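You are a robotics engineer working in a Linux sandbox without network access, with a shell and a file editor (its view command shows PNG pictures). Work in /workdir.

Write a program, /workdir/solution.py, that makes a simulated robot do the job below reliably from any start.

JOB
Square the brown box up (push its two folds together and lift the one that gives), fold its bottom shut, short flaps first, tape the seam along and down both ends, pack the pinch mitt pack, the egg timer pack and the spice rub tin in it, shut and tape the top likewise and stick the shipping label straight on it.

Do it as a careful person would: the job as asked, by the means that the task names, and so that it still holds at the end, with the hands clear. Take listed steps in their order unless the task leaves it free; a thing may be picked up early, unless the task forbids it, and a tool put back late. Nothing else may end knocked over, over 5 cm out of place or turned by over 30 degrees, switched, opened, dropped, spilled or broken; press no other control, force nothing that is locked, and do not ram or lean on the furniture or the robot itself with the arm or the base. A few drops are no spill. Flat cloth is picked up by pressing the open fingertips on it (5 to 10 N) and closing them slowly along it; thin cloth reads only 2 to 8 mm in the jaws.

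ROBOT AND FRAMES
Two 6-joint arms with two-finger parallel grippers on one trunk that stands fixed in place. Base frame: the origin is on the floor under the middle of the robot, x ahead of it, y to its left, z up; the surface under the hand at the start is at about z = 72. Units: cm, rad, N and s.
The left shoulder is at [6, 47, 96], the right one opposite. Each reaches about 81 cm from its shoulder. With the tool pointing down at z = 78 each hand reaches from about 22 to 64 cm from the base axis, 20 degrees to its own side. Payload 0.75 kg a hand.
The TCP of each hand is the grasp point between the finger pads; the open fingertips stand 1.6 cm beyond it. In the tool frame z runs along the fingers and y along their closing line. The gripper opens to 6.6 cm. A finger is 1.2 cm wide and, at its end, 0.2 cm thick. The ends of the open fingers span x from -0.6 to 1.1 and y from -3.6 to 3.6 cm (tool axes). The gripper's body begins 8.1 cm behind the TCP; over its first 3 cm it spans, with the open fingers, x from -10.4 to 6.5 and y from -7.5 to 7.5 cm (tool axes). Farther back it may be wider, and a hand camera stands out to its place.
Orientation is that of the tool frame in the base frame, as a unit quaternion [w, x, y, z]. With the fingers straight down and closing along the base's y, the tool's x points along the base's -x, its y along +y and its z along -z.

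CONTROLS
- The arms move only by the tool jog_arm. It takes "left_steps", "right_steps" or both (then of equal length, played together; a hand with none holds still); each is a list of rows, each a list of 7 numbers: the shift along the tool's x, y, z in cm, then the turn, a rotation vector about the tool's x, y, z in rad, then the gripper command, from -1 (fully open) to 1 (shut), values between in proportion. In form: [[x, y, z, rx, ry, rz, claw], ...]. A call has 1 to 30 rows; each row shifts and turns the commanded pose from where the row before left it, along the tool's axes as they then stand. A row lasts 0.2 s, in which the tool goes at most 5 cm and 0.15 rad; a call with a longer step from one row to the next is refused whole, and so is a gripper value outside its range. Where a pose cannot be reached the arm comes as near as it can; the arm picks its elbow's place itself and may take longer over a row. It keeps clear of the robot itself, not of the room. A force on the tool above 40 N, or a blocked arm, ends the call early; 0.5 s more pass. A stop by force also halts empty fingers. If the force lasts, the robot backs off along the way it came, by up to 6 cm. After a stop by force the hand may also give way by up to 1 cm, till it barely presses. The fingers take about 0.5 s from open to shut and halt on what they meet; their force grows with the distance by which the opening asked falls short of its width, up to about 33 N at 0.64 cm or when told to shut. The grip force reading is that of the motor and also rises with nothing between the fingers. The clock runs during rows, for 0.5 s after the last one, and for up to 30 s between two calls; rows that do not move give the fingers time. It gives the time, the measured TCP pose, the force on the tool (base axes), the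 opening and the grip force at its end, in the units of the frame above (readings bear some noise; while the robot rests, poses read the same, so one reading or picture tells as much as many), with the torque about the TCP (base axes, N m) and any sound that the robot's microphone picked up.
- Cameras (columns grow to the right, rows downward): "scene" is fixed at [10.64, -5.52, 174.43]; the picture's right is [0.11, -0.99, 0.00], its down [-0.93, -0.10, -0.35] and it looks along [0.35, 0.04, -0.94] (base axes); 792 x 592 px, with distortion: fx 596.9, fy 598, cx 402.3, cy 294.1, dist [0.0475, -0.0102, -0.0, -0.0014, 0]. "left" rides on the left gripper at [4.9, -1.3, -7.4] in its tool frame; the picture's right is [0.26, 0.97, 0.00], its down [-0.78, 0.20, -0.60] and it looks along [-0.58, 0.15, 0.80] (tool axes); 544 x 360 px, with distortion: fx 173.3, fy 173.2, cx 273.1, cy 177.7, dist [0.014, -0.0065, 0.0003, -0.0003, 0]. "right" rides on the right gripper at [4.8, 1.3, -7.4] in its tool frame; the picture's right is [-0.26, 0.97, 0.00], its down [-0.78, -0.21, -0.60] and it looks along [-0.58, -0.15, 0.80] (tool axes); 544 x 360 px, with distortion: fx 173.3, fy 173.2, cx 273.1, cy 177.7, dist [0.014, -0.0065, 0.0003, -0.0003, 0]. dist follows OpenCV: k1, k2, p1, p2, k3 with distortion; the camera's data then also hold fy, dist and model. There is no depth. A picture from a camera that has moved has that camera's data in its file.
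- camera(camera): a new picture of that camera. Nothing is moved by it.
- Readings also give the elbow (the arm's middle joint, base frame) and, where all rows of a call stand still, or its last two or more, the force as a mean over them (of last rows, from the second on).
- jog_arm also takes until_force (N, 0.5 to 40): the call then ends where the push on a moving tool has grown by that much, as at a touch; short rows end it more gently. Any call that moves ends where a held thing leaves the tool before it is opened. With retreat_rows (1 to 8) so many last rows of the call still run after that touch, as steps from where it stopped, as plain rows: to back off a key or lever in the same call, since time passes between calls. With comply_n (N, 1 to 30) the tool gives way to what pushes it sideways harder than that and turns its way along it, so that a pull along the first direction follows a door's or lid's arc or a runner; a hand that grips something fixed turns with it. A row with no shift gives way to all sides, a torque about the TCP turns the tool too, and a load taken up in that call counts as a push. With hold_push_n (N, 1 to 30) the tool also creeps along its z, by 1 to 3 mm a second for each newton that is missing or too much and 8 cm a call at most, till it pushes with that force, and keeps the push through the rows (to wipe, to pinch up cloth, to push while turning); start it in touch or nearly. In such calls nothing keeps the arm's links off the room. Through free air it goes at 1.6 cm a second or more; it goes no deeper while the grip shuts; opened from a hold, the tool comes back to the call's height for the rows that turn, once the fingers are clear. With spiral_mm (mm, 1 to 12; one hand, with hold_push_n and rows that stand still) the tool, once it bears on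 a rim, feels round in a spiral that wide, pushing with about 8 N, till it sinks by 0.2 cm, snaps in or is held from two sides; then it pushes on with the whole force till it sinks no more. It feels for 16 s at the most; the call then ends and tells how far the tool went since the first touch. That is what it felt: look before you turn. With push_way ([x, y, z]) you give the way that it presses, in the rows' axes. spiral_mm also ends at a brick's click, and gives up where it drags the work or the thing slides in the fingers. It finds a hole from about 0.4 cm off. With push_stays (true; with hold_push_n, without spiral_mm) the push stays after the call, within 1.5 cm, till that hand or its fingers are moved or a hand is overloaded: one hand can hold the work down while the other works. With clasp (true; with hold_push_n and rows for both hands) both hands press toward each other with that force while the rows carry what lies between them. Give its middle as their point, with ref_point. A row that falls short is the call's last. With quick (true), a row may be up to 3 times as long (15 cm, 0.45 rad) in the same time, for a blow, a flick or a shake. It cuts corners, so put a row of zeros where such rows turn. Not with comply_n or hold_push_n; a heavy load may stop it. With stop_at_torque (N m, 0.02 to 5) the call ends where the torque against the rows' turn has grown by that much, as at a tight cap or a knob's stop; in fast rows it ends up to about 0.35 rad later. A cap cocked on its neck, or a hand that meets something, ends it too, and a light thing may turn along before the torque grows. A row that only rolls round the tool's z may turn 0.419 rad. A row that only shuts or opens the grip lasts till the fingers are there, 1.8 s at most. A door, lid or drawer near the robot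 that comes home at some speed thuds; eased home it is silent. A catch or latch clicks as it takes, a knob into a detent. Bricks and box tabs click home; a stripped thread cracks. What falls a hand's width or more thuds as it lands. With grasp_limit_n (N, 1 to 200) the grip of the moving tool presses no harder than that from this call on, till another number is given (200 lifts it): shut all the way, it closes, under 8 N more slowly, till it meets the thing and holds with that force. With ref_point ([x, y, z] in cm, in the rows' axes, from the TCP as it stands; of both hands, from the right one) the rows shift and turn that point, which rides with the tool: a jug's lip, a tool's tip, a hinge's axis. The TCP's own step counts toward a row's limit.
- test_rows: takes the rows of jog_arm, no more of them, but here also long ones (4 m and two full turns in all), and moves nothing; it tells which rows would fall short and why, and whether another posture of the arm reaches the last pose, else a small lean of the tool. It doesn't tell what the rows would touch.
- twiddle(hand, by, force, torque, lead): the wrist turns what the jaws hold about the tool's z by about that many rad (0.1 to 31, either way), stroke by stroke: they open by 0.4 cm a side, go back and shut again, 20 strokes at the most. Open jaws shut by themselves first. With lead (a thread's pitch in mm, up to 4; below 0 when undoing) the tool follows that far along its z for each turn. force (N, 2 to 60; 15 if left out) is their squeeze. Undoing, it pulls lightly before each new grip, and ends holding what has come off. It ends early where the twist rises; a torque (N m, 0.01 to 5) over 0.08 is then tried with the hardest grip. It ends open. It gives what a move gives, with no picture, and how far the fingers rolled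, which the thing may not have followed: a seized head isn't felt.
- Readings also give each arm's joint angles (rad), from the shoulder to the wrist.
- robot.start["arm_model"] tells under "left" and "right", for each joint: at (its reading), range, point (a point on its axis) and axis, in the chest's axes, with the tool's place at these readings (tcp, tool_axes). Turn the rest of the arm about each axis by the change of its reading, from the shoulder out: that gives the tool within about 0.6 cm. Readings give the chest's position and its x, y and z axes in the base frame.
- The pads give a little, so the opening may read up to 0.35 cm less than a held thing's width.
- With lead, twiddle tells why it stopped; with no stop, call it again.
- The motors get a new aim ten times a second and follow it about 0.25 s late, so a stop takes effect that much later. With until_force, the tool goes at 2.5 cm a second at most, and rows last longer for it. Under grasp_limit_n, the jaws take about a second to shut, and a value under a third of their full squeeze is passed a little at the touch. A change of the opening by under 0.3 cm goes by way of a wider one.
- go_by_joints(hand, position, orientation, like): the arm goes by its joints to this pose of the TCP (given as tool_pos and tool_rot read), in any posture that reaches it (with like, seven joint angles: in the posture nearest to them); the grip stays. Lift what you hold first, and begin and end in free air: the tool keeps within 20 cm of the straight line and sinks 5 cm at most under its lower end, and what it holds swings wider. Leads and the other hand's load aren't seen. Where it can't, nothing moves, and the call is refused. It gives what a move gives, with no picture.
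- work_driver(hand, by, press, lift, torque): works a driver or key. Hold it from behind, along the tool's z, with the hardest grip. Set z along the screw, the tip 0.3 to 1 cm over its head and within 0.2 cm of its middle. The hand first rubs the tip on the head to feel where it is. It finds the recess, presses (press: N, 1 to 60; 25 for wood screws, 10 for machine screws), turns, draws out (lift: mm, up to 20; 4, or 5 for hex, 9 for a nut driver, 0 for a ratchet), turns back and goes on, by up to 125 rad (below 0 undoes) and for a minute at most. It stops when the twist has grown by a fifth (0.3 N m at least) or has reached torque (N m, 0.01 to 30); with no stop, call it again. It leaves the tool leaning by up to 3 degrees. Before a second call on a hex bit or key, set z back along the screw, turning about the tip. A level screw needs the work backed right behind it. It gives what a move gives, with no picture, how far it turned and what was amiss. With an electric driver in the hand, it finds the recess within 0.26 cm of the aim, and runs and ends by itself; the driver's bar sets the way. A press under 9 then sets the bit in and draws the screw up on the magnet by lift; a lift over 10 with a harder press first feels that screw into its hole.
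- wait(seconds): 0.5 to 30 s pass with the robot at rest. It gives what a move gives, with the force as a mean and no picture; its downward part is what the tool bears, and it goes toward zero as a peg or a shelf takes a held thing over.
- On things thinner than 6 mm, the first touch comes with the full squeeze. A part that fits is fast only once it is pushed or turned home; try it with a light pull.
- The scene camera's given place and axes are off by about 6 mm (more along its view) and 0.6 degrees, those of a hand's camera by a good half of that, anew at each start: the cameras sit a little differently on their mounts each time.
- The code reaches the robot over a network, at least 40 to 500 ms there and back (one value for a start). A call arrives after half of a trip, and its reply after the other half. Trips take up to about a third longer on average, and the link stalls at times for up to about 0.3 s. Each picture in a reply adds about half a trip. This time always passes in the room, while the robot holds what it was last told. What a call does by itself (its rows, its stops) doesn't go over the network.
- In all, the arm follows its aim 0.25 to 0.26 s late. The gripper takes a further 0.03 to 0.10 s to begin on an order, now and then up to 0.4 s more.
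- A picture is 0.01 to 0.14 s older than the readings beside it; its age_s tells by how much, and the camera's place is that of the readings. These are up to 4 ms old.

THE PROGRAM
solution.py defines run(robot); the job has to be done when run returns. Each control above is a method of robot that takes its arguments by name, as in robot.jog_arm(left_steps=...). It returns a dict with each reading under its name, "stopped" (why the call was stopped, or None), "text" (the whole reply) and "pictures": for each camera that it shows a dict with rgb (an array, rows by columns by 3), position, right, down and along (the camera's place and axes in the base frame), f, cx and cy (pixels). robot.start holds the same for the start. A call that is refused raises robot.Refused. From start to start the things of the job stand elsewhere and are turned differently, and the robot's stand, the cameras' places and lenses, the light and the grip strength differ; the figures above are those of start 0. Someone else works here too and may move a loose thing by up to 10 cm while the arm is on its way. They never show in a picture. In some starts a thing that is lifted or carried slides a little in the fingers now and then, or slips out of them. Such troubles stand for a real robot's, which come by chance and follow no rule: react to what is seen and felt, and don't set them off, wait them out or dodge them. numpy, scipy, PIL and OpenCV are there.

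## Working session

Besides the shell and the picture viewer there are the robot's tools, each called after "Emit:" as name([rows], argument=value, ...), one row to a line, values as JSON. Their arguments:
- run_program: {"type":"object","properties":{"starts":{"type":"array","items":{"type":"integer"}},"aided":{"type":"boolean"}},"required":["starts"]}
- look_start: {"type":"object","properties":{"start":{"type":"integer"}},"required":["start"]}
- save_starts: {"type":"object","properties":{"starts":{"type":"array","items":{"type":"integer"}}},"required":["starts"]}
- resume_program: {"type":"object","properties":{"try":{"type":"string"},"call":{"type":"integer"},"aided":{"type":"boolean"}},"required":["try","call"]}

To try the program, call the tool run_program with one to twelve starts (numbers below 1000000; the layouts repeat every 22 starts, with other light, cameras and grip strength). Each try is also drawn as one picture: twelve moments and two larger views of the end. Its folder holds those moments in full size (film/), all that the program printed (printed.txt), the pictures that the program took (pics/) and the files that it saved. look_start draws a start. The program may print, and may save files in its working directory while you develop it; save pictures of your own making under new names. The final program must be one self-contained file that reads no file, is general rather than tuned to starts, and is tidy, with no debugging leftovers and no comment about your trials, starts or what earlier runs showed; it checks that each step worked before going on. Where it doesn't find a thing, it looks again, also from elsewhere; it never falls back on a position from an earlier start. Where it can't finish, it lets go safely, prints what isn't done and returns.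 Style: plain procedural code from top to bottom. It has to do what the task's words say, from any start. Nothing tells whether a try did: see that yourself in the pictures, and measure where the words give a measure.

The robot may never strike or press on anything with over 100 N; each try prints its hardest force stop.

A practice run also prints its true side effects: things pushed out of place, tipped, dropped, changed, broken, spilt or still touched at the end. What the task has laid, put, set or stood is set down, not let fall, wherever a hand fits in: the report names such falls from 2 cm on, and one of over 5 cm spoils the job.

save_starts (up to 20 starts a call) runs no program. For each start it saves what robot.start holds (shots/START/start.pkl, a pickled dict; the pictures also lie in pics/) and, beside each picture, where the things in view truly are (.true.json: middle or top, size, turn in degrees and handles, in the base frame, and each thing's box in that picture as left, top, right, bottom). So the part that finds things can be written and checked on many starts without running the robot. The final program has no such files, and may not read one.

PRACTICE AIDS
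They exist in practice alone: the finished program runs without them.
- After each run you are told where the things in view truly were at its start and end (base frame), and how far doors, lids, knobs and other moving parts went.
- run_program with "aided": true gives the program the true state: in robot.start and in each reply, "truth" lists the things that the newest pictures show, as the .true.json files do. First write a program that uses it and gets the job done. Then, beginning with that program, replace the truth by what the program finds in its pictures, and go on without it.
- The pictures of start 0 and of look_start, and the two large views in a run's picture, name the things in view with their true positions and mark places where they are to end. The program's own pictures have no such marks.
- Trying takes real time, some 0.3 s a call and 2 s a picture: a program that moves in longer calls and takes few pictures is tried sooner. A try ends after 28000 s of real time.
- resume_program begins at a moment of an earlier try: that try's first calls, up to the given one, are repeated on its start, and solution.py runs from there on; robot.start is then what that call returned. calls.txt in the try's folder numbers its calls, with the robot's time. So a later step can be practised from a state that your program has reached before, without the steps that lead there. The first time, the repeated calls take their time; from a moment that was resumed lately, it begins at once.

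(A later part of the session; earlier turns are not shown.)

```bash
cd /workdir && cat src/55_box.py src/60_gun.py src/65_pack.py
```

```text
# ---------------------------------------------------------------- turning the box and creasing its flaps

LONG, WIDE, HIGH, FLAP = 12.4, 8.4, 5.05, 8.2  # half the outer length, width and wall height; a flap's length


def box_axes(place):
    """The box's middle on the table, its long axis (to the right) and its cross axis (away from the robot)."""
    along = rz(place[2])[:, 0]
    return V(place[0], place[1], TABLE), along, np.cross(UP, along)


def both(way):
    """The arguments of move for a function that gives each hand's way."""
    return {hand: way(hand) for hand in HANDS}


def wall_grasp(hand, style, point, heading, swing, out):
    """An open hand with one fingertip so far out from a point and the other, which keeps the wall square, a little more."""
    lean, offset, side = style
    along = rz(heading)[:, 0]
    outward = along * SIDE[hand]
    radial = UP * cosd(swing + offset) + np.cross(UP, along) * sind(swing + offset)
    spread = np.cross(radial, along)
    R = turn(np.cross(spread, outward), 3) @ frame(-outward * cosd(lean) - radial * sind(lean), side * SIDE[hand] * spread)
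    return at_tip(point + outward * out, R, -3.4 * side * SIDE[hand])


def quarter_turn(place, goal, half, start, end, near, low=0.0):
    """Clasps the box from both sides, lets it swing near side up as it rises, and sets it down at goal.

    The clasped walls are half from its middle. start and end tell how far it reaches below the middle before
    and after; the fingertips are that much nearer and lower than the middle, so that it hangs straight under them.
    """
    def stop(angle, lift, out):
        at = place + (goal - place) * angle / 90
        middle, _, across = box_axes(at)
        height = (start - low) * cosd(angle) + (end + near) * sind(angle)
        point = middle - across * np.interp(angle, (0, 90), (near, low)) + UP * (height + lift)
        return point, at[2], angle - 45, half + 0.4 + out

    top = np.hypot(start - low, end + near) - end - near + 1.5
    stops = [stop(0, 0, 2), stop(0, 0, -1.3)] + [stop(angle, 1.5, -1.3) for angle in range(10, 61, 10)]
    stops += [stop(75, top + 0.3, -1.3), stop(90, top, -1.3), stop(90, -0.2, -1.3), stop(90, -0.2, 2.5)]
    styles = [(lean, offset, side) for lean in (40, 48, 32, 24) for offset in (0, -12, 12) for side in (1, -1)]
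    ways = {}
    for hand in HANDS:
        def way(style):
            return [wall_grasp(hand, style, *stop) for stop in stops]
        style, q = choose(hand, way, styles, ['box'], 6.6)
        travel(hand, q, 6.6)
        ways[hand] = way(style)
    settle(*HANDS)
    for i, j, step in ((1, 2, 0.6), (2, 5, 1), (5, 8, 1), (8, 10, 1), (10, 11, 0.6), (11, 12, 0.6)):
        move(**both(lambda hand: ways[hand][i:j]), step=step, twist=0.1)
        show('turn'); state('turn%d' % j)


def slide_box(stops, rim):
    """Pinches a long flap with the right hand and slides the box from the first of these places through the others."""
    def pinch(at, side, height=0.0):
        middle, _, across = box_axes(at)
        return middle - across * 8.2 + UP * (rim + FLAP - 1.6 + height), frame(-UP, side * across)

    places = [a + (b - a) * k / 8 for a, b in zip(stops, stops[1:]) for k in range(1, 9)]

    def way(side):
        return [pinch(stops[0], side, 5), pinch(stops[0], side)] + [pinch(at, side) for at in places] + [pinch(stops[-1], side, 5)]

    side, q = choose('right', way, (1, -1), ['box'], 5.0)
    travel('right', q, 5.0)
    settle('right')
    move(right=way(side)[1], step=1.2)
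    set_grip('right', 0)
    move(right=way(side)[2:-1], step=1.0, twist=0.08)
    set_grip('right', 4.0)
    move(right=way(side)[-1], step=1.5)


def fold(place, rim, short):
    """Folds the short or the long pair of flaps, one with each hand, and holds them till the creases have set.

    The short flaps are bent well past shut, so that they stay down; the long ones come back to half shut.
    On these the fingertips slide toward the hinges as they push, which presses the box on the table.
    """
    middle, along, across = box_axes(place)
    opening = 2.0 if short else 3.0
    angles = (0, 15, 30, 45, 60, 90, 120, 155) if short else (0, 6, 12, 18, 24, 30, 37, 45, 55, 65, 77, 91)

    def pushing(hand, side, angle, off=0.0):
        outward = (along if short else -across) * SIDE[hand]
        flap, face = UP * cosd(angle) - outward * sind(angle), outward * cosd(angle) + UP * sind(angle)
        radius = 4.2 if short else np.interp(angle, (0, 12, 45, 90), (7.2, 6.5, 5.5, 5.8))
        R = frame(leaning(-outward, np.interp(angle, (0, 150), (50, 15)) if short else 45), np.cross(outward, UP) * side)
        hinge = middle + (outward * 12 + UP * (rim - 0.6) if short else outward * 8 + UP * (rim - 0.2))
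        return at_tip(hinge + flap * radius + face * (0.75 + off), R)

    def way(hand, side):
        return [shifted(pushing(hand, side, 0, 3), UP * 4), pushing(hand, side, 0, 2)] + [pushing(hand, side, a) for a in angles]

    sides = {}
    for hand in HANDS:
        sides[hand], q = choose(hand, lambda side: way(hand, side), (1, -1), ['box'], opening)
        travel(hand, q, opening)
    move(**both(lambda hand: way(hand, sides[hand])[1]), step=1.5)
    settle(*HANDS)
    for last, angle in zip(angles[:1] + angles, angles):
        move(**both(lambda hand: [pushing(hand, sides[hand], a) for a in np.linspace(last, angle, 4)[1:]]), step=0.6)
        if angle in (24, 45, 65, 90, angles[-1]): show('fold%d' % angle); state('')
        bear_up(*HANDS, reach=0 if short else np.interp(angle, (37, 55, 75), (3.3, 1.0, 0)))
    relax(*HANDS)
    S['robot'].wait(seconds=30)
    back = (135, 115, 95, 75) if short else (75, 55, 40)
    move(**both(lambda hand: [pushing(hand, sides[hand], angle) for angle in back] + [pushing(hand, sides[hand], back[-1], 11 if short else 5)]), step=1.5)
# ---------------------------------------------------------------- the tape gun
# Its axes: u from the handle to the head, v to the left and w up, as it lies on the table.

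ROLLER, ROLL = V(14.15, -5.05, 0), V(3.6, 0.8, 0)
GUN_TO_TOOL = frame(-UP, V(0, 1, 0))
SHALLOW, DEEP = at_tip(V(-4.5, -1.7, -2.45), GUN_TO_TOOL)[0], V(-5.2, -1.7, -3.9)  # the TCP in the two grips


def gun_points():
    angles = np.linspace(0, 2 * np.pi, 16, endpoint=False)
    ring = np.stack([np.cos(angles), np.sin(angles), 0 * angles], 1)
    return np.vstack([ROLLER + 1.2 * ring + V(0, 0, w) for w in (-2.9, 2.6)] + [ROLL + 5.5 * ring + V(0, 0, w) for w in (-2.5, 2.5)]
                     + [[(u, v, w) for v in (-2.8, -0.6) for u, w in ((-3.5, -2.9), (-15.3, -1.5), (-15.3, 1.5))]])


GUN = gun_points()


def gun_tool(roller, G):
    """The tool pose that puts the held gun's roller at a point, with the gun's axes G."""
    return roller + G @ (S['gun grip'] - ROLLER), G @ GUN_TO_TOOL


def carry_gun(grip):
    S['gun grip'] = grip
    S['held']['right'] = (GUN - grip) @ GUN_TO_TOOL
    S['weight']['right'] = (V(3, -0.5, 0) - grip) @ GUN_TO_TOOL, UP * 4.0


def upright(heading, lean):
    """The gun's axes when it stands on its roller and leans toward a level heading (rad), the way it is drawn."""
    way = rz(heading)[:, 0]
    u, w = -UP * cosd(lean) - way * sind(lean), np.cross(UP, way)
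    return np.column_stack([u, np.cross(w, u), w])


def roll_over(place, grip):
    """Tool poses that roll the gun up from its side, its head resting on the table, and then lift it upright."""
    G0, way = rz(place[2]), []
    p = V(place[0], place[1], TABLE) + G0 @ ((grip + V(0, 0.2, 0)) * V(1, 1, 0))
    solid = np.vstack([GUN - grip, (hand_points('right', 1.5) + V(0, 0, 0.45)) @ GUN_TO_TOOL.T])
    for angle in range(0, 91, 10):
        G = G0 @ turn((1, 0, 0), angle) @ turn((0, 0, 1), -np.interp(angle, (45, 90), (0, 20)))
        way.append((p - UP * (solid @ G.T)[:, 2].min() - G0[:, 1] * 3 * angle / 90, G @ GUN_TO_TOOL))
    return way + [(way[-1][0] + UP * 17 + G0[:, 0] * 6, upright(place[2] + np.pi, 20) @ GUN_TO_TOOL)]


def take_gun(place):
    way = roll_over(place, SHALLOW)
    travel('right', ease('right', [shifted(way[0], UP * 7)] + way)[1], 5.0)
    move(right=shifted(way[0], UP * 3), step=1.5)
    settle('right')
    move(right=way[0], step=1)
    settle('right')
    set_grip('right', 0)
    del S['room']['gun']
    move(right=way[1:-1], step=1, twist=0.08)
    carry_gun(SHALLOW)
    move(right=[way[-1], shifted(way[-1], V(-2, 8, 8))], step=1.5, twist=0.1)


def deepen_grip():
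    """The left hand holds the gun while the right takes it deeper in its fingers, where it cannot twist."""
    G, roller = upright(np.pi, 10), V(36, -10, 99)
    travel('right', gun_tool(roller, G))
    settle('right')
    grasp = roller + G @ (V(-11.8, -1.7, 0) - ROLLER), frame(G[:, 2], -G[:, 1])
    travel('left', shifted(grasp, -G[:, 2] * 8), 5.0)
    move(left=grasp, step=1.5)
    settle('left')
    set_grip('left', 0)
    show('both')
    del S['weight']['right']
    S['gun grip'] = DEEP
    set_grip('right', 3.6)
    move(right=gun_tool(roller, G), step=1)
    settle('right')
    set_grip('right', 0)
    carry_gun(DEEP)
    set_grip('left', 5)
    move(left=shifted(grasp, -G[:, 2] * 12), step=2)


def lay_gun(place):
    way = roll_over(place, S['gun grip'])[::-1]
    above = shifted(way[0], V(-2, 8, 8))
    travel('right', ease('right', [above] + way)[1])
    move(right=[way[0], shifted(way[1], UP * 0.5)], step=1.5, twist=0.1)
    move(right=[shifted(tool, UP * 0.3) for tool in way[2:-1]] + way[-1:], step=1, twist=0.08)
    show('laid', ['right'])
    del S['weight']['right'], S['held']['right']
    set_grip('right', 2.6)
    set_grip('right', 5)
    move(right=shifted(way[-1], UP * 9), step=1.5)
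    note_gun(place)


def note_gun(place):
    S['room']['gun'] = [block((place[0], place[1], TABLE + 2.9), (31, 13, 5.8), rz(place[2]))]


# ---------------------------------------------------------------- taping

def pinning_ways(place, top):
    """Two ways for the open left hand: down astride the near part of the seam, and from there over to the left flap."""
    middle, along, across = box_axes(place)

    def ways(style):
        first, second, dip = style

        def tool(near, left, height, angle, lean=50):
            back = -along * cosd(angle) + across * sind(angle)
            return at_tip(middle - along * near + across * left + UP * (top + height), frame(leaning(-back, lean), np.cross(back, UP)))

        return ([tool(6, 0, height, first) for height in (8, 2.5, 0)],
                [tool(6, 0, 4, first), tool(6, 9, 4, first, dip), tool(3, 11, 4, 60, dip), tool(0, 5.8, 3, second), tool(0, 5.8, 0, second)])

    styles = [(first, second, dip) for dip in (30, 50) for second in (90, 100, 80) for first in (25, 18, 33)]
    style, q = choose('left', lambda style: sum(ways(style), []), styles, ['box'], 6.6)
    return (q, *ways(style))


def press_left(tool, newtons):
    move(left=pressing('left', tool, tool[0] + tool[1][:, 2] * 1.6, -UP * newtons), step=0.5)


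def tape(place, top):
    """Draws the tape up the far end, along the seam and down the near end, and cuts it there."""
    middle, along, across = box_axes(place)

    def roller_at(near, height, lean, toward=0.0, upward=0.0):
        point = middle - along * near + UP * (top + height)
        return pressing('right', gun_tool(point, upright(place[2] + np.pi, lean)), point, -along * toward + UP * upward)

    def draw(*stops, step=0.5, rest=1):
        r = move(right=[roller_at(*stop) for stop in stops], step=step, twist=0.06, rest=rest)
        p, R = pose('right'); roller = p + R @ GUN_TO_TOOL @ (ROLLER - S['gun grip']) - middle
        note(str(stops[-1]), r or '', '[%d] roller a %.2f z %.2f y %.2f' % (H['n'], -roller @ along, roller[2] - top, roller @ across), 'F', force('right').round(), 'T', V(*S['reading']['right_wrist_torque']), gap('right'))
        return -roller @ along, roller[2] - top

    draw((-18, 9, 5), step=2)
    q, astride, aside = pinning_ways(place, top)
    travel('left', q, 6.6)
    settle('left')
    move(left=astride[1], step=0.7)
    press_left(astride[2], 14)
    draw((-16, -4.5, 5), step=1)
    settle('right')
    checkpoint('ready')
    draw((-13.6, -4.5, 5), (-13.6, -4.5, 5, 6), rest=2)
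    lag = -0.8 - draw((-13.6, -0.8, 5, 6, 2))[1]
    draw((-13.4, 0.2 + lag, 5, 5, 2), (-12.9, 1.0 + lag, 8, 4, 2), (-12.3, 1.6 + lag, 12, 1.5, 2), (-11.5, 1.6 + lag, 15, 0.5))
    draw((-11.5, 1.2, 15, 0.5, -11), (-2, 1.2, 15, 0.5, -11))
    move(left=aside[:-1], grips={'left': 3.0}, step=2)
    settle('left')
    press_left(aside[-1], 15)
    draw((10.5, 1.2, 25, 0.5, -11), (11.5, 1.2, 30, 0.5, -7))
    draw((12.8, 0.7, 40, 0, -3), (13.6, -0.5, 50))
    draw((13.6, -1, 50, -6), (13.6, -5.5, 50, -6, -1))
    draw((13.6, -5.5, 34, -3))
    draw((17, -5, 30), (18, 5, 20), step=1)
    move(left=shifted(aim('left'), across * 8 + UP * 10), step=2)


# ---------------------------------------------------------------- packing
# A thing's place is x, y, the heading of its long side and the height of its foot.

SIZES = {'spice rub tin': V(5.6, 5.6, 4.0), 'egg timer pack': V(7.5, 5.0, 3.6), 'pinch mitt pack': V(10.5, 5.2, 4.0)}
# Where each goes: how far across the box, how high, and the hand's lean. They stay clear of the short flaps' swing.
BERTHS = {'spice rub tin': (-3.8, 0.6, 29), 'egg timer pack': (3.8, 0.6, 28), 'pinch mitt pack': (-0.3, 4.5, 8)}


def note_thing(name, place):
    S['room'][name] = [block((place[0], place[1], place[3] + SIZES[name][2] / 2), SIZES[name], rz(place[2]))]


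def thing_points(name, place):
    grid = V(*[(x, y, z) for x in (-0.5, 0, 0.5) for y in (-0.5, 0, 0.5) for z in (0, 1)])
    return grid * SIZES[name] @ rz(place[2]).T + place[[0, 1, 3]]


def thing_grasp(name, place, lean):
    """The tool pose that holds a thing by its long sides, the hand leaning toward the thing's heading."""
    toward = rz(place[2])[:, 0]
    return at_tip(V(place[0], place[1], place[3] + SIZES[name][2] - 2.1), frame(leaning(-toward, lean), np.cross(toward, UP)))


def from_above(tool, height=9):
    return [shifted(tool, UP * height), tool]


def turns_of(name):
    """The turns after which a thing has the same outline."""
    return np.radians(range(0, 360, 30) if name == 'spice rub tin' else (0, 180))


def best_grasp(hand, name, place, leans):
    """The ease, the turn and the lean of the best way for a hand to take a thing."""
    blocks = room([name])
    return max((ease(hand, from_above(thing_grasp(name, place + V(0, 0, by, 0), lean)), blocks, 6.6)[0] - 0.002 * abs(lean), by, lean)
               for by in turns_of(name) for lean in leans)


def take_thing(hand, name, place, leans):
    """Picks a thing up. Returns the lean of the hand."""
    score, by, lean = best_grasp(hand, name, place, leans)
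    if score <= 0:
        raise Trouble('the %s hand cannot get at the %s' % (hand, name))
    tool = thing_grasp(name, place + V(0, 0, by, 0), lean)
    travel(hand, ease(hand, from_above(tool), room([name]), 6.6)[1], 6.6)
    move(**{hand: shifted(tool, UP * 3.5)}, step=1.5)
    settle(hand, within=0.12)
    move(**{hand: tool}, step=1)
    show('at thing', [hand])
    set_grip(hand, 0)
    del S['room'][name]
    S['held'][hand] = (thing_points(name, place) - tool[0]) @ tool[1]
    move(**{hand: shifted(tool, UP * 8)}, step=1.5)
    show('lifted', [hand])
    return lean


def set_thing(hand, name, place, lean, height=9):
    """Sets the held thing down, coming from a height."""
    way = from_above(thing_grasp(name, place + V(0, 0, 0, 0.15), lean), height)
    travel(hand, ease(hand, way)[1])
    settle(hand)
    move(**{hand: shifted(way[1], UP * 1.5)}, step=1.5)
    move(**{hand: way[1]}, step=0.5)
    show('set', [hand]); state('set', 'scene', hand)
    del S['held'][hand]
    set_grip(hand, 6.6)
    move(**{hand: way[0]}, step=1.5)


def relay_place(name, place):
    """A free place where the left hand can set a thing down and the right can take it, and the left hand's lean."""
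    blocks = room([name])
    leans = {lean: best_grasp('left', name, place, [lean])[0] for lean in (0, 15, 30, 42, -15)}
    best = (0, None, None)
    for x, y in sorted(((x, y) for x in range(30, 49, 3) for y in range(-15, 13, 3)), key=lambda p: np.hypot(p[0] - 36, p[1] + 2)):
        for heading in np.radians(range(0, 360, 30)):
            spot = V(x, y, heading, TABLE)
            if clearance(thing_points(name, spot), room([name, 'table'])) < 1.5:
                continue
            takes = best_grasp('right', name, spot, [BERTHS[name][2]])[0]
            for lean, picks in leans.items():
                if min(takes, picks) > best[0] + 0.03:
                    sets = ease('left', from_above(thing_grasp(name, spot, lean)), blocks, 6.6)[0]
                    best = max(best, (min(takes, picks, sets), spot, lean), key=lambda entry: entry[0])
        if best[0] > 0.48:
            break
    note('   relay', name, best)
    if best[1] is None:
        raise Trouble('there is no place to pass the %s on' % name)
    return best[1:]


def berth(name, box):
    """A thing's place in the box. The hand leans toward the box's middle."""
    middle, _, across = box_axes(box)
    side, height, _ = BERTHS[name]
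    return V(*(middle + across * side)[:2], box[2] - np.sign(side) * np.pi / 2, TABLE + height)
```

```bash
cd /workdir && cat dev/mk.sh dev/harness.py dev/load.py dev/L dev/LS dev/mont.py; echo ------; cat dev/e40.py; ls dev
```

```text
#!/bin/bash
# mk.sh experiment.py [checkpoint.pkl]
cd /workdir; cat src/*.py dev/harness.py $1 > solution.py
if [ -n "$2" ]; then echo "RESUME = '/workdir/$2'" >> solution.py; else echo "RESUME = None" >> solution.py; fi
echo "CALL = ${3:-0}" >> solution.py
python3 -m py_compile solution.py
# ======== development harness ========
import pickle, sys, traceback, time
np.set_printoptions(precision=2, suppress=True, linewidth=170)
LOG = open('log.txt', 'w'); H = dict(n=0, pic=0, truth={})
def note(*a): print(*a, file=LOG); LOG.flush()
class Proxy:
    def __init__(s, r): s.r = r; s.start = r.start; s.Refused = r.Refused
    def __getattr__(s, k):
        def f(**a):
            r = getattr(s.r, k)(**a); H['n'] += 1
            if r.get('truth'): H['truth'] = {t['name']: t for t in r['truth']}
            if k == 'camera':
                H['pic'] = H['n']; H['last'] = r['pictures'][a['camera']]
                pickle.dump((H['last'], H['truth'], {x: y for x, y in S['reading'].items() if x not in ('pictures', 'text')}, S['error'], S.get('scene error')), open('%03d_%s.pkl' % (H['n'], a['camera']), 'wb'))
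                cv2.imwrite('%03d_%s.png' % (H['n'], a['camera']), H['last']['rgb'][:, :, ::-1])
            else:
                x = [l for l in r['text'].split('\n') if not l.startswith(('clock', 'left_', 'right_', 'chest', 'left joints', 'right joints', 'truth', 'stops so'))]
                if x: note('   call', H['n'], [l[:200] for l in x])
            return r
        return f
def show(tag='', hands=HANDS):
    for h in hands:
        p, R = pose(h); a = aim(h)
        note('%s [%d] %s tip' % (tag, H['n'], h[0]), tip(h), 'lag', p - a[0], np.round(np.degrees(rotvec(R @ a[1].T))), 'F', np.round(force(h)), 'T', V(*S['reading'][h + '_wrist_torque']), 'gap', gap(h), S['reading'][h + '_grip_force'])
def state(tag, *cams):
    T = {}
    for c in cams or ('scene',):
        S['robot'].camera(camera=c); T.update(H['truth'])
    o = ' '.join('%s:%.0f' % (''.join(w[0] for w in n.split()[2:]), t['now']) for n, t in sorted(T.items()) if 'now' in t)
    b = T.get('brown box'); note('# %s [%d] t%.0f' % (tag, H['n'], S['reading']['clock']), o, '|', b and (b['centre'], b['yaw'], b['tilt']))
    H['T'] = T
    return T
def checkpoint(name):
    d = {k: v for k, v in S.items() if k not in ('robot', 'reading', 'pictures')}
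    pickle.dump((H['n'], d), open('cp_%s.pkl' % name, 'wb')); note('CHECKPOINT', name, H['n']); print('CP', name, H['n'])
def run(robot):
    begin(Proxy(robot))
    H['truth'] = {t['name']: t for t in robot.start.get('truth') or []}
    if RESUME:
        H['n'], d = pickle.load(open(RESUME, 'rb')); S.update(d); H['n'] = CALL or H['n']
    try:
        experiment()
    except Exception:
        note(traceback.format_exc()); print(traceback.format_exc()[-600:])
def true_box(T=None):
    T = T or H['T']
    def pairs():
        g = lambda n: V(*T['brown box ' + n]['centre']) if 'brown box ' + n in T else None
        l, r, b, f = g('left wall'), g('right wall'), g('back wall'), V(*T['brown box']['centre']) if 'brown box' in T else None
        if l is not None and r is not None: return (l + r) / 2, np.arctan2(*(r - l)[1::-1])
        if b is not None and f is not None: return (b + f) / 2, np.radians(T['brown box']['yaw'])
    if pairs() is None:
        for c in ('left', 'right'):
            S['robot'].camera(camera=c); T.update(H['truth'])
    c, a = pairs(); note('   true box', c, np.degrees(a).round(1))
    return V(c[0], c[1], a)
_play = play; H['data'] = []
def play(paths, rest=1, **options):
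    r = _play(paths, rest, **options)
    if not r:
        for h in paths:
            q = joints(h); H['data'].append((h, nearest_posture(h, *S['sent'][h], q), q, V(*S['reading'][h + '_ft_force']), V(*S['reading'][h + '_wrist_torque'])))
        pickle.dump(H['data'], open('data.pkl', 'wb'))
    return r
import glob,pickle,json,sys,time
for f in sorted(glob.glob('/workdir/src/*.py')): exec(compile(open(f).read(),f,'exec'))
np.set_printoptions(precision=2, suppress=True, linewidth=170)
def TT(st):
    T={}
    for s in (st,(st+22)%44):
        if s>39: continue
        for c in ('left','right','scene'):
            for t in json.load(open(f'/workdir/shots/{s}/pics/000_{c}.true.json'))['things']: T.setdefault(t['name'],t)
    return T
class FakeRobot: pass
def fake(st):
    r=FakeRobot(); r.start=pickle.load(open(f'/workdir/shots/{st}/start.pkl','rb')); S.clear(); begin(r); return r
def shot(path):
    pic,T,rd,err,se=pickle.load(open(path,'rb')); S.update(reading=rd,error=err)
    if se is not None: S['scene error']=se
    return prepared(path.split('_')[-1][:-4],pic),T
def rectify(cam,origin,a,b,ar,br,k=30):
    u,v=np.meshgrid(np.arange(ar[0],ar[1],1/k),np.arange(br[1],br[0],-1/k))
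    im=cv2.remap(cam['rgb'],*[np.ascontiguousarray(x) for x in np.moveaxis(project(cam,origin+u[...,None]*a+v[...,None]*b).astype(np.float32),-1,0)],cv2.INTER_CUBIC)[:,:,::-1].copy()
    for x in range(int(np.ceil(ar[0])),int(ar[1])+1):
        for y in range(int(np.ceil(br[0])),int(br[1])+1):
            cv2.circle(im,(int((x-ar[0])*k),int((br[1]-y)*k)),2 if x%5==0 and y%5==0 else 1,(255,255,0) if x%5==0 or y%5==0 else (0,200,0),-1)
        if x%5==0: cv2.putText(im,str(x),(int((x-ar[0])*k),12),0,0.45,(255,0,0))
    for y in range(int(np.ceil(br[0])),int(br[1])+1):
        if y%5==0: cv2.putText(im,str(y),(0,int((br[1]-y)*k)),0,0.45,(255,0,0))
    return im
#!/bin/bash
cd /workdir; R=$(ls -d runs/* | tail -1); echo $R; cut -c1-${1:-170} $R/log.txt
#!/bin/bash
/workdir/dev/L 400 | sed -E 's/ (bbf|btf|fbf|ftf|lbf|ltf|rbf|rtf):-?[0-9]+//g; s/T \[[^]]*\]//; s/  +/ /g; s/np.float64//' | cut -c1-${1:-200}
import cv2,sys,numpy as np
# usage: mont.py cols scale files...
cols=int(sys.argv[1]); sc=float(sys.argv[2])
import glob,os
if os.path.exists('/workdir/view/v.png'): os.remove('/workdir/view/v.png')
fs=[g+('@'+a.split('@')[1] if '@' in a else '') for a in sys.argv[3:] for g in sorted(glob.glob(a.split('@')[0]))]
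ims=[]
for f in fs:
    crop=None
    if '@' in f: f,c=f.split('@'); crop=list(map(int,c.split(',')))
    im=cv2.imread(f)
    if crop: im=im[crop[1]:crop[3],crop[0]:crop[2]]
    im=cv2.resize(im,None,fx=sc,fy=sc,interpolation=cv2.INTER_CUBIC if sc>1 else cv2.INTER_AREA)
    cv2.putText(im,f.split('/')[-1][:-4],(3,12),0,0.45,(0,255,255),1); ims.append(im)
H=max(i.shape[0] for i in ims);W=max(i.shape[1] for i in ims)
rows=(len(ims)+cols-1)//cols
o=np.zeros((rows*H,cols*W,3),np.uint8)
for k,i in enumerate(ims): o[k//cols*H:k//cols*H+i.shape[0],k%cols*W:k%cols*W+i.shape[1]]=i
cv2.imwrite('/workdir/view/v.png',o)
------
def th(tag):
    T = state(tag); show(tag); note('    theta', [T[k]['now'] for k in ('brown box left wall', 'brown box right wall') if k in T])
def experiment():
    S['weight'] = {}
    o, ex = V(*S['flat'][:2], TABLE), rz(S['flat'][2])[:, 0]; ey = np.cross(UP, ex)
    def tool(hand, x, z, lean, side=1):
        inward = -ex * SIDE[hand]
        return at_tip(o + ex * x + UP * z, frame(leaning(inward, lean), side * ex))
    side = {}
    for hand, x in (('right', 29), ('left', -13)):
        side[hand], q = choose(hand, lambda s: from_above(tool(hand, x, 2, 27, s)), (1, -1), ['table'], 0); travel(hand, q, 0.0)
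    L = lambda x, z, lean=27: tool('left', x, z, lean, side['left']); R = lambda x, z, lean=27: tool('right', x, z, lean, side['right'])
    move(left=L(-13, 1.5), right=R(29, 1.5), step=1.5); settle(*HANDS); show('low')
    move(left=L(-13, -0.3), right=R(29, -0.3), step=0.4, rest=2); show('touch')
    zl, zr = [tip(h)[2] - TABLE for h in HANDS]
    move(left=L(-13, zl + 0.25), right=R(29, zr + 0.8), step=0.4, rest=2); settle(*HANDS, within=0.1); show('hover')
    move(left=L(-12.1, zl + 0.25), right=R(27.6, zr + 0.8), step=0.3); th('near'); checkpoint('near')
    a = aim('right')
    r = move(right=[a], rest=14, hold_push_n=10, push_way=(a[1].T @ -ex).tolist()); note(r); th('push10')
    take_stock('right'); a = aim('right')
    r = move(right=[shifted(a, UP * 5)], step=0.3, rest=8, hold_push_n=10, push_way=(a[1].T @ -ex).tolist()); note(r); th('lift')
    S['reading'] = S['robot'].wait(seconds=2); th('wait')
L
LS
base0.py
base1.py
cal.pkl
e1.py
e10.py
e11.py
e12.py
e13.py
e14.py
e15.py
e16.py
e17.py
e18.py
e19.py
e2.py
e20.py
e21.py
e22.py
e23.py
e24.py
e25.py
e26.py
e27.py
e28.py
e29.py
e3.py
e30.py
e31.py
e32.py
e33.py
e34.py
e35.py
e36.py
e37.py
e38.py
e39.py
e4.py
e40.py
e5.py
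e6.py
e7.py
e8.py
e9.py
gunlib.py
harness.py
kin.py
lay.py
load.py
mk.sh
mont.py
plot.py
t10.py
t11.py
t12.py
t13.py
t14.py
t15.py
t16.py
t17.py
t18.py
t19.py
t2.py
t20.py
t21.py
t22.py
t23.py
t24.py
t25.py
t26.py
t27.py
t28.py
t3.py
t4.py
t5.py
t6.py
t7.py
t8.py
t9.py
t_kin.py
tab.py
tapehead.py
vis0.py
x.py
```

```bash
cd /workdir && cat dev/e6.py dev/e7.py; echo; cat runs/071_start3/log.txt | cut -c1-220; ls runs/071_start3; for r in 012 015 017; do echo == $r; cut -c1-200 runs/${r}_start3/log.txt | head -40; done
```

```text
def square_try(o, ex):
    ey = np.cross(UP, ex)
    RL, RR = frame(leaning(ex, 19), np.cross(UP, ex)), frame(leaning(-ex, 27), np.cross(UP, -ex))
    L0 = o - ex * 13.5; R0 = o + ex * 29.5
    travel('right', at_tip(R0 + UP * 6, RR), 3.0); travel('left', at_tip(L0 + UP * 6, RL), 3.0); show('up')
    move(left=at_tip(L0 + UP * 1.5, RL), right=at_tip(R0 + UP * 1.5, RR), step=1.5); settle(*HANDS); show('low')
    move(left=at_tip(L0 - UP * 0.1, RL), right=at_tip(R0 - UP * 0.0, RR), step=0.4, rest=2); show('touch')
    zl, zr = [UP * (tip(h)[2] - TABLE + d) for h, d in zip(HANDS, (0.25, 0.4))]
    move(left=at_tip(L0 + zl, RL), right=at_tip(R0 + zr, RR), step=0.4, rest=2); show('hover')
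    move(left=at_tip(o - ex * 12.4 + zl, RL), right=at_tip(o + ex * 28.2 + zr, RR), step=0.5); show('push'); state('push', 'scene', 'left', 'right')
    for d in (1, 2, 3):
        move(right=at_tip(o + ex * (28.2 - d) + zr + UP * (d - 1) * 0.7, RR), step=0.3); show('push%d' % d); state('push')
    hinge = o + ex * 12 + UP * 0.4
    move(right=at_tip(hinge + 14.5 * (ex * cosd(20) + UP * sind(20)), RR), step=0.5); show('20'); state('20')
    for a0, a1 in ((20, 40), (40, 70), (70, 85), (85, 100)):
        move(right=[at_tip(hinge + 15.6 * (ex * cosd(a) + UP * sind(a)), RR) for a in np.arange(a0 + 5, a1 + 1, 5)], step=0.7); show('arc%d' % a1)
        state('arc%d' % a1)
        if a1 == 40:
            checkpoint('a40')
            move(left=at_tip(o - ex * 12.6 + zl + UP * 0.3, frame(leaning(ex, 50), np.cross(UP, ex)))); show('lean'); state('lean')
    checkpoint('open')
    move(right=shifted(aim('right'), ex * 3), step=1); state('back3')
    move(right=shifted(aim('right'), ex * 3), step=1); state('back6')
    move(right=shifted(aim('right'), ex * 8 + UP * 6), step=1); state('back')
    S['robot'].wait(seconds=10); state('wait')
def experiment():
    square_try(V(*S['flat'][:2], TABLE), rz(S['flat'][2])[:, 0])
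def experiment():
    o, ex = V(*S['flat'][:2], TABLE), rz(S['flat'][2])[:, 0]; ey = np.cross(UP, ex)
    RR = aim('right')[1]; hinge = o + ex * 11.4 + UP * 0.4
    def arc(a0, a1, r=15.8, R=None):
        move(right=[at_tip(hinge + r * (ex * cosd(a) + UP * sind(a)), RR if R is None else R) for a in np.linspace(a0, a1, int(abs(a1 - a0) / 5) + 1)], step=0.8); show('arc%d' % a1, ['right']); state('arc%d' % a1)
    state('a', 'scene', 'right')
    move(left=[shifted(aim('left'), -ex * 3 + UP * 5), shifted(aim('left'), -ex * 18 + UP * 10)], step=1.5); state('left away')
    arc(100, 120, 15.6); arc(120, 135, 15.6); arc(135, 150, 15.6); state('b', 'scene', 'right')
    arc(150, 120, 16.2); arc(120, 90, 16.6); arc(90, 60, 17.5); arc(60, 40, 17.5); S['reading'] = S['robot'].wait(seconds=10); state('free')

   choose right (np.float64(0.9909225590043753), 1)
   choose left (np.float64(0.7570576206955356), 1)
low [32] l tip [35.96  1.89 73.4 ] lag [-0.09 -0.   -0.1 ] [ 0.  0. -0.] F [-6.  6.  5.] T [ 0.14  0.17 -0.16] gap 0.0 17.9
low [32] r tip [ 48.79 -38.45  73.72] lag [ 0.19 -0.24  0.22] [-0. -0.  0.] F [12.  1. -5.] T [-0.01  0.1  -0.03] gap 0.0 18.6
touch [33] l tip [35.87  1.91 71.95] lag [-0.18  0.03  0.26] [-0.  0. -0.] F [-8. 10. 14.] T [ 0.28  0.27 -0.13] gap 0.0 17.4
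touch [33] r tip [ 49.37 -38.32  73.03] lag [ 0.74 -0.13  1.33] [ 0. -1. -1.] F [-11.   1.  25.] T [-0.85  0.42  0.05] gap 0.0 18.3
hover [36] l tip [36.05  1.84 72.21] lag [-0.   -0.04  0.  ] [-0.  0.  0.] F [ 5. -5. -8.] T [ 0.15  0.17 -0.12] gap 0.0 17.7
hover [36] r tip [ 48.62 -38.29  73.85] lag [ 0.03 -0.08  0.02] [-0. -0.  0.] F [-11.   0.   3.] T [-0.16 -0.23  0.01] gap 0.0 18.4
# near [38] t84 bbf:0 btf:0 bw:178 fbf:0 lbf:0 ltf:0 lw:2 rbf:-0 rw:2 | ([39.9, -10.8, 72.2], -73.0, 0)
near [38] l tip [36.5   1.08 72.2 ] lag [ 0.16  0.05 -0.  ] [-0. -0.  0.] F [-7. 10.  5.] T [-0.18 -0.17  0.12] gap 0.0 18.0
near [38] r tip [ 48.23 -36.92  73.97] lag [ 0.06 -0.05  0.13] [ 0.  0. -0.] F [14. -0. -7.] T [0.03 0.3  0.23] gap 0.0 18.6
    theta [2.0, 2.0]
CHECKPOINT near 38
None
# push10 [40] t89 bbf:0 btf:0 bw:178 fbf:0 lbf:0 ltf:0 lw:2 rbf:-0 rtf:-0 rw:2 | ([39.9, -10.9, 72.2], -73.0, 0)
push10 [40] l tip [36.54  1.02 72.21] lag [ 0.21 -0.    0.  ] [-0. -0.  0.] F [-6.  8.  4.] T [-0.19 -0.21  0.15] gap 0.0 17.4
push10 [40] r tip [ 45.74 -31.27  73.82] lag [-2.43  5.6  -0.01] [-0.  0. -0.] F [14.  0. -8.] T [0.02 0.3  0.22] gap 0.0 18.8
    theta [2.0, 2.0]
None
# lift [42] t95 bbf:0 btf:0 bw:178 fbf:0 lbf:0 ltf:0 lw:2 rbf:-0 rtf:-0 rw:2 | ([39.9, -10.9, 72.2], -73.0, 0)
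lift [42] l tip [36.55  0.98 72.2 ] lag [ 0.22 -0.04 -0.01] [-0.  0.  0.] F [-4.  5.  4.] T [-0.1  -0.12  0.11] gap 0.0 17.0
lift [42] r tip [ 42.61 -24.    78.77] lag [-3.13  7.28 -0.05] [-0.  0.  0.] F [12.  4. -6.] T [-0.03  0.31  0.18] gap 0.0 18.5
    theta [2.0, 2.0]
# wait [44] t98 bbf:0 btf:0 bw:178 fbf:0 lbf:0 ltf:0 lw:2 rbf:-0 rtf:-0 rw:2 | ([39.9, -10.9, 72.2], -73.0, 0)
wait [44] l tip [36.55  0.98 72.19] lag [ 0.22 -0.04 -0.02] [-0.  0.  0.] F [-3.  5.  4.] T [-0.07 -0.14  0.05] gap 0.0 17.4
wait [44] r tip [ 42.58 -24.    78.8 ] lag [-3.16  7.28 -0.02] [-0.  0.  0.] F [11.  3. -6.] T [-0.02  0.23  0.15] gap 0.0 19.0
    theta [2.0, 2.0]
038_scene.pkl
038_scene.png
040_scene.pkl
040_scene.png
042_scene.pkl
042_scene.png
044_scene.pkl
044_scene.png
calls.txt
cp_near.pkl
data.pkl
film
film.png
log.txt
pics
printed.txt
solution.py
== 012
up [28] l tip [35.61  2.3  78.26] lag [-0.3  -0.06  0.26] F [-7. 11.  4.] gap 3.0 0.0
up [28] r tip [ 48.55 -39.13  77.87] lag [-0.19 -0.45 -0.13] F [-10.  -0.   3.] gap 3.0 0.1
low [31] l tip [36.07  2.41 73.51] lag [0.15 0.05 0.01] F [ 10. -12.  -8.] gap 3.0 0.0
low [31] r tip [ 48.68 -38.58  73.47] lag [-0.05  0.1  -0.03] F [ 5.  1. -8.] gap 3.0 0.1
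touch [32] l tip [35.89  2.46 72.05] lag [-0.02  0.1   0.15] F [-8. 12.  9.] gap 2.98 0.0
touch [32] r tip [ 48.82 -38.14  72.16] lag [0.08 0.54 0.26] F [-11.   1.   9.] gap 2.94 0.1
hover [33] l tip [36.09  2.36 72.38] lag [ 0.18 -0.    0.03] F [ 4. -6. -8.] gap 2.99 0.1
hover [33] r tip [ 48.85 -38.37  72.45] lag [ 0.12  0.3  -0.01] F [ 6.  1. -8.] gap 2.99 0.0
near [34] l tip [36.36  1.86 72.27] lag [ 0.24  0.17 -0.07] F [-8. 11.  4.] gap 2.99 0.1
near [34] r tip [ 48.63 -38.01  72.44] lag [ 0.1  -0.01 -0.02] F [13.  1. -8.] gap 2.99 0.0
# near [35] t71 bbf:0 btf:0 bw:178 fbf:0 ftf:0 lbf:0 ltf:0 lw:2 rbf:-0 rw:2 | None
push [36] l tip [36.53  1.48 72.16] lag [ 0.24  0.35 -0.19] F [-9. 12.  6.] gap 3.02 0.1
push [36] r tip [ 48.52 -37.57  72.57] lag [ 0.23 -0.33  0.11] F [13. -1. -6.] gap 2.99 0.1
# push [39] t73 bbf:0 btf:0 bw:178 fbf:0 ftf:0 lbf:0 ltf:0 lw:2 rbf:-0 rtf:-0 rw:2 | ([39.9, -10.7, 72.2], -73.0, 0)
arc15 [40] l tip [36.56  1.46 72.15] lag [ 0.26  0.34 -0.2 ] F [-8. 13.  5.] gap 3.02 0.1
arc15 [40] r tip [ 48.36 -37.36  76.5 ] lag [ 0.34 -1.    0.06] F [14. -1. -8.] gap 2.99 0.0
# arc15 [41] t77 btf:0 bw:178 ftf:0 lbf:0 ltf:0 lw:2 rbf:-0 rtf:-0 rw:2 | ([39.8, -10.7, 73.3], -73.0, 5)
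arc40 [42] l tip [36.52  1.56 72.12] lag [ 0.23  0.42 -0.22] F [-6. 11.  6.] gap 3.02 0.0
arc40 [42] r tip [ 48.08 -36.15  82.77] lag [ 0.97 -2.74  0.35] F [ 2. -9. -6.] gap 2.99 0.0
# arc40 [43] t80 btf:0 bw:178 fbf:0 ftf:0 lbf:0 ltf:0 lw:2 rbf:-0 rtf:-0 rw:2 | ([39.7, -10.4, 75.2], -73.0, 15)
arc70 [44] l tip [36.67  1.64 72.07] lag [ 0.38  0.51 -0.28] F [-5.  9.  5.] gap 3.02 0.0
arc70 [44] r tip [ 46.64 -30.41  87.3 ] lag [ 1.5  -3.32  0.25] F [  9. -10.  -4.] gap 2.99 0.1
# arc70 [45] t84 bbf:0 btf:0 bw:126 ftf:0 lbf:0 ltf:0 lw:54 rbf:-0 rtf:-0 rw:54 | ([40.1, -10.8, 73.0], -73.0, 4)
   call 46 ['stopped in row 7 (right hand): the arm was blocked (hand on something outside); the commanded pose is now the measured one']
arc95 [46] l tip [36.96  1.96 72.04] lag [ 0.67  0.81 -0.31] F [-5.  6.  2.] gap 3.02 0.2
arc95 [46] r tip [ 47.28 -30.31  88.  ] lag [0. 0. 0.] F [7. 1. 2.] gap 2.99 0.0
# arc95 [47] t87 btf:0 bw:130 fbf:-0 ftf:0 lbf:0 ltf:0 lw:50 rbf:-0 rtf:-0 rw:50 | ([40.4, -10.4, 73.4], -72.0, 6)
# back5 [49] t90 bbf:0 bw:168 fbf:0 ftf:0 lbf:0 ltf:0 lw:12 rbf:-0 rtf:-0 rw:12 | ([40.5, -10.7, 72.2], -72.0, 0)
# back [51] t93 bw:168 fbf:0 ftf:0 lbf:0 ltf:0 lw:12 rtf:-0 rw:12 | ([40.5, -10.7, 72.2], -72.0, 0)
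# wait [53] t93 bw:168 fbf:0 ftf:0 lbf:0 ltf:0 lw:12 rtf:-0 rw:12 | ([40.5, -10.7, 72.2], -72.0, 0)
== 015
up [28] l tip [35.63  2.24 78.26] lag [-0.27 -0.13  0.26] F [-5.  8.  5.] gap 3.0 0.0
up [28] r tip [ 48.51 -39.2   77.79] lag [-0.22 -0.51 -0.21] F [-11.   0.   2.] gap 3.0 0.1
low [31] l tip [35.86  2.46 73.4 ] lag [-0.05  0.09 -0.1 ] F [-2.  2. -3.] gap 3.0 0.0
low [31] r tip [ 48.84 -38.46  73.39] lag [ 0.1   0.22 -0.11] F [-7.  4.  7.] gap 3.0 0.1
touch [32] l tip [35.88  2.38 72.1 ] lag [-0.03  0.02  0.2 ] F [-7. 10.  9.] gap 3.0 0.2
touch [32] r tip [ 49.05 -38.4   72.76] lag [0.31 0.28 0.76] F [-13.   2.  26.] gap 3.1 2.0
hover [33] l tip [35.89  2.33 72.35] lag [-0.02 -0.03 -0.  ] F [ 6. -8. -8.] gap 3.01 0.1
hover [33] r tip [ 48.76 -38.73  72.97] lag [ 0.01 -0.04 -0.18] F [13.  2. -5.] gap 2.99 0.0
push [34] l tip [36.38  1.38 72.22] lag [ 0.14  0.06 -0.14] F [-8. 10.  4.] gap 3.01 0.1
push [34] r tip [ 48.37 -38.11  72.87] lag [ 0.02 -0.65 -0.29] F [13. -1. -7.] gap 2.94 0.2
# push [37] t72 bbf:0 btf:0 bw:178 fbf:0 ftf:0 lbf:0 ltf:0 lw:2 rbf:-0 rtf:-0 rw:2 | ([39.9, -10.8, 72.2], -73.0, 0)
push1 [38] l tip [36.37  1.41 72.16] lag [ 0.13  0.1  -0.19] F [-5.  9.  4.] gap 3.01 0.0
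push1 [38] r tip [ 48.13 -37.64  72.67] lag [ 0.07 -1.13 -0.48] F [14. -3. -8.] gap 2.94 0.1
# push [39] t75 bbf:0 bw:178 ftf:0 lbf:0 ltf:0 lw:2 rbf:-0 rtf:-0 rw:2 | ([39.8, -10.8, 72.2], -72.0, 0)
push2 [40] l tip [36.38  1.42 72.14] lag [ 0.14  0.11 -0.21] F [-5.  8.  5.] gap 3.01 0.1
push2 [40] r tip [ 48.06 -37.64  73.41] lag [ 0.29 -2.09 -0.44] F [15. -6. -8.] gap 2.94 0.1
# push [41] t78 bbf:0 bw:178 ftf:0 lbf:0 ltf:0 lw:2 rbf:-0 rtf:-0 rw:2 | ([39.8, -10.8, 72.4], -73.0, 1)
push3 [42] l tip [36.38  1.45 72.14] lag [ 0.15  0.13 -0.21] F [-4.  8.  6.] gap 3.01 0.0
push3 [42] r tip [ 47.98 -37.59  74.15] lag [ 0.49 -2.99 -0.4 ] F [16. -7. -8.] gap 2.94 0.1
# push [43] t80 bbf:0 bw:178 ftf:0 lbf:0 ltf:0 lw:2 rbf:-0 rtf:-0 rw:2 | ([39.8, -10.7, 72.6], -73.0, 2)
20 [44] l tip [36.38  1.46 72.14] lag [ 0.14  0.14 -0.21] F [-4.  8.  5.] gap 3.01 0.1
20 [44] r tip [ 47.87 -37.38  76.99] lag [ 0.27 -2.37 -0.36] F [ 7. -5. -7.] gap 2.94 0.0
# 20 [45] t83 bw:178 fbf:-0 ftf:-0 lbf:0 ltf:0 lw:2 rbf:-0 rtf:-0 rw:2 | ([39.7, -10.7, 73.5], -73.0, 6)
arc40 [46] l tip [36.38  1.46 72.13] lag [ 0.14  0.14 -0.22] F [-4.  7.  6.] gap 3.01 0.3
arc40 [46] r tip [ 47.56 -36.41  82.13] lag [ 0.44 -3.   -0.29] F [10. -8. -5.] gap 2.94 0.1
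# arc40 [47] t86 bbf:0 bw:178 fbf:-0 ftf:-0 lbf:0 ltf:0 lw:2 rbf:-0 rtf:-0 rw:2 | ([39.7, -10.5, 75.0], -73.0, 14)
CHECKPOINT a40 47
lean [48] l tip [36.4   2.08 72.31] lag [ 0.22  0.56 -0.33] F [-0.  3.  6.] gap 3.03 0.2
lean [48] r tip [ 47.39 -35.97  82.17] lag [ 0.28 -2.56 -0.25] F [10. -6. -4.] gap 2.94 0.1
# lean [49] t89 bbf:0 btf:0 bw:178 ftf:-0 lbf:0 ltf:0 lw:2 rbf:-0 rtf:-0 rw:2 | ([39.5, -9.9, 75.4], -74.0, 13)
arc70 [50] l tip [36.61  2.22 72.3 ] lag [ 0.42  0.7  -0.33] F [-1.  4.  6.] gap 3.03 0.2
arc70 [50] r tip [ 45.06 -28.23  86.61] lag [-0.05 -1.14 -0.44] F [ 2. -3. -7.] gap 2.94 0.1
# arc70 [51] t93 bbf:0 btf:0 bw:113 ftf:0 lbf:0 ltf:0 lw:67 rbf:-0 rtf:-0 rw:67 | ([40.0, -10.1, 72.5], -73.0, 1)
arc85 [52] l tip [36.61  2.22 72.31] lag [ 0.42  0.7  -0.33] F [0. 4. 5.] gap 3.03 0.2
arc85 [52] r tip [ 43.95 -24.38  87.94] lag [ 0.01 -1.09  0.01] F [ 1. -3.  0.] gap 3.03 1.0
# arc85 [53] t95 bbf:0 btf:0 bw:98 fbf:-0 ftf:0 lbf:0 ltf:0 lw:82 rbf:-0 rtf:-0 rw:82 | ([40.1, -10.1, 72.5], -73.0, 2)
arc100 [54] l tip [36.62  2.23 72.29] lag [ 0.44  0.71 -0.34] F [-0.  4.  4.] gap 3.0 0.0
arc100 [54] r tip [ 42.67 -20.19  88.17] lag [-0.07 -0.81  0.4 ] F [-9. -9. 14.] gap 3.08 1.8
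# arc100 [55] t98 bbf:0 btf:0 bw:82 ftf:0 lbf:0 ltf:0 lw:98 rbf:-0 rtf:-0 rw:98 | ([40.1, -10.1, 72.6], -73.0, 2)
CHECKPOINT open 55
== 017
# a [57] t98 bbf:0 btf:0 bw:82 fbf:0 ftf:0 lbf:0 ltf:0 lw:98 rbf:-0 rtf:-0 rw:98 | ([40.0, -10.1, 72.6], -73.0, 2)
# left away [59] t103 bbf:0 btf:0 bw:81 fbf:0 ftf:0 lbf:0 ltf:0 lw:99 rbf:-0 rtf:-0 rw:99 | ([40.0, -10.2, 72.2], -73.0, 0)
arc120 [60] r tip [ 40.57 -14.78  85.52] lag [-0.43 -0.81 -0.39] F [-9. -7.  3.] gap 2.97 0.0
# arc120 [61] t106 bbf:0 btf:0 bw:59 fbf:0 ftf:0 lbf:0 ltf:0 lw:121 rbf:-0 rtf:-0 rw:121 | ([39.9, -10.1, 72.2], -73.0, 0)
arc135 [62] r tip [ 39.62 -11.84  82.99] lag [-0.43 -0.95 -0.44] F [-10.  -9.   6.] gap 2.96 0.0
# arc135 [63] t109 bbf:0 btf:0 bw:45 fbf:0 ftf:0 lbf:0 ltf:0 lw:135 rbf:-0 rtf:-0 rw:135 | ([40.0, -9.9, 72.2], -72.0, 0)
   call 64 ['stopped in row 8 (right hand): the force on the tool passed its limit at 40 N (the readings are from after the stop); the commanded pose is now the measured one']
arc150 [64] r tip [40.84 -9.5  82.97] lag [0. 0. 0.] F [-2. -1. -2.] gap 3.39 0.1
# arc150 [65] t112 bbf:0 btf:-0 bw:45 fbf:0 ftf:0 lbf:0 ltf:2 lw:135 rbf:-0 rtf:-0 rw:135 | ([41.0, -7.5, 72.2], -74.0, 0)
# b [67] t112 bbf:0 btf:-0 bw:45 fbf:0 ftf:0 lbf:0 ltf:2 lw:135 rbf:-0 rtf:-0 rw:135 | ([41.1, -7.5, 72.2], -74.0, 0)
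arc120 [68] r tip [ 40.76 -13.74  86.18] lag [-0.16 -0.05 -0.25] F [13.  8. -5.] gap 3.02 0.0
# arc120 [69] t118 bbf:0 btf:-0 bw:68 fbf:1 ftf:0 lbf:0 ltf:1 lw:112 rbf:-0 rtf:-0 rw:112 | ([40.6, -6.6, 72.2], -76.0, 0)
arc90 [70] r tip [ 43.17 -21.47  88.73] lag [-0.16 -0.07 -0.27] F [13.  6. -4.] gap 3.02 0.0
# arc90 [71] t122 bbf:0 btf:-0 bw:89 fbf:1 ftf:0 lbf:0 ltf:1 lw:91 rbf:-0 rtf:-0 rw:91 | ([40.6, -6.5, 72.2], -76.0, 0)
arc60 [72] r tip [ 45.75 -29.85  87.45] lag [-0.19 -0.09 -0.11] F [1. 0. 2.] gap 3.02 0.1
# arc60 [73] t126 bbf:0 btf:-0 bw:89 fbf:1 ftf:0 lbf:0 ltf:1 lw:91 rbf:-0 rtf:-0 rw:91 | ([40.6, -6.5, 72.2], -76.0, 0)
arc40 [74] r tip [ 46.83 -34.2   83.2 ] lag [-0.47  0.01 -0.45] F [-9.  0.  3.] gap 3.02 0.0
# arc40 [75] t130 bbf:0 btf:-0 bw:89 fbf:1 ftf:0 lbf:0 ltf:1 lw:91 rbf:-0 rtf:-0 rw:91 | ([40.6, -6.5, 72.2], -76.0, 0)
# free [77] t141 bbf:0 btf:-0 bw:89 fbf:1 ftf:0 lbf:0 ltf:1 lw:91 rbf:-0 rtf:-0 rw:91 | ([40.6, -6.5, 72.2], -76.0, 0)
```

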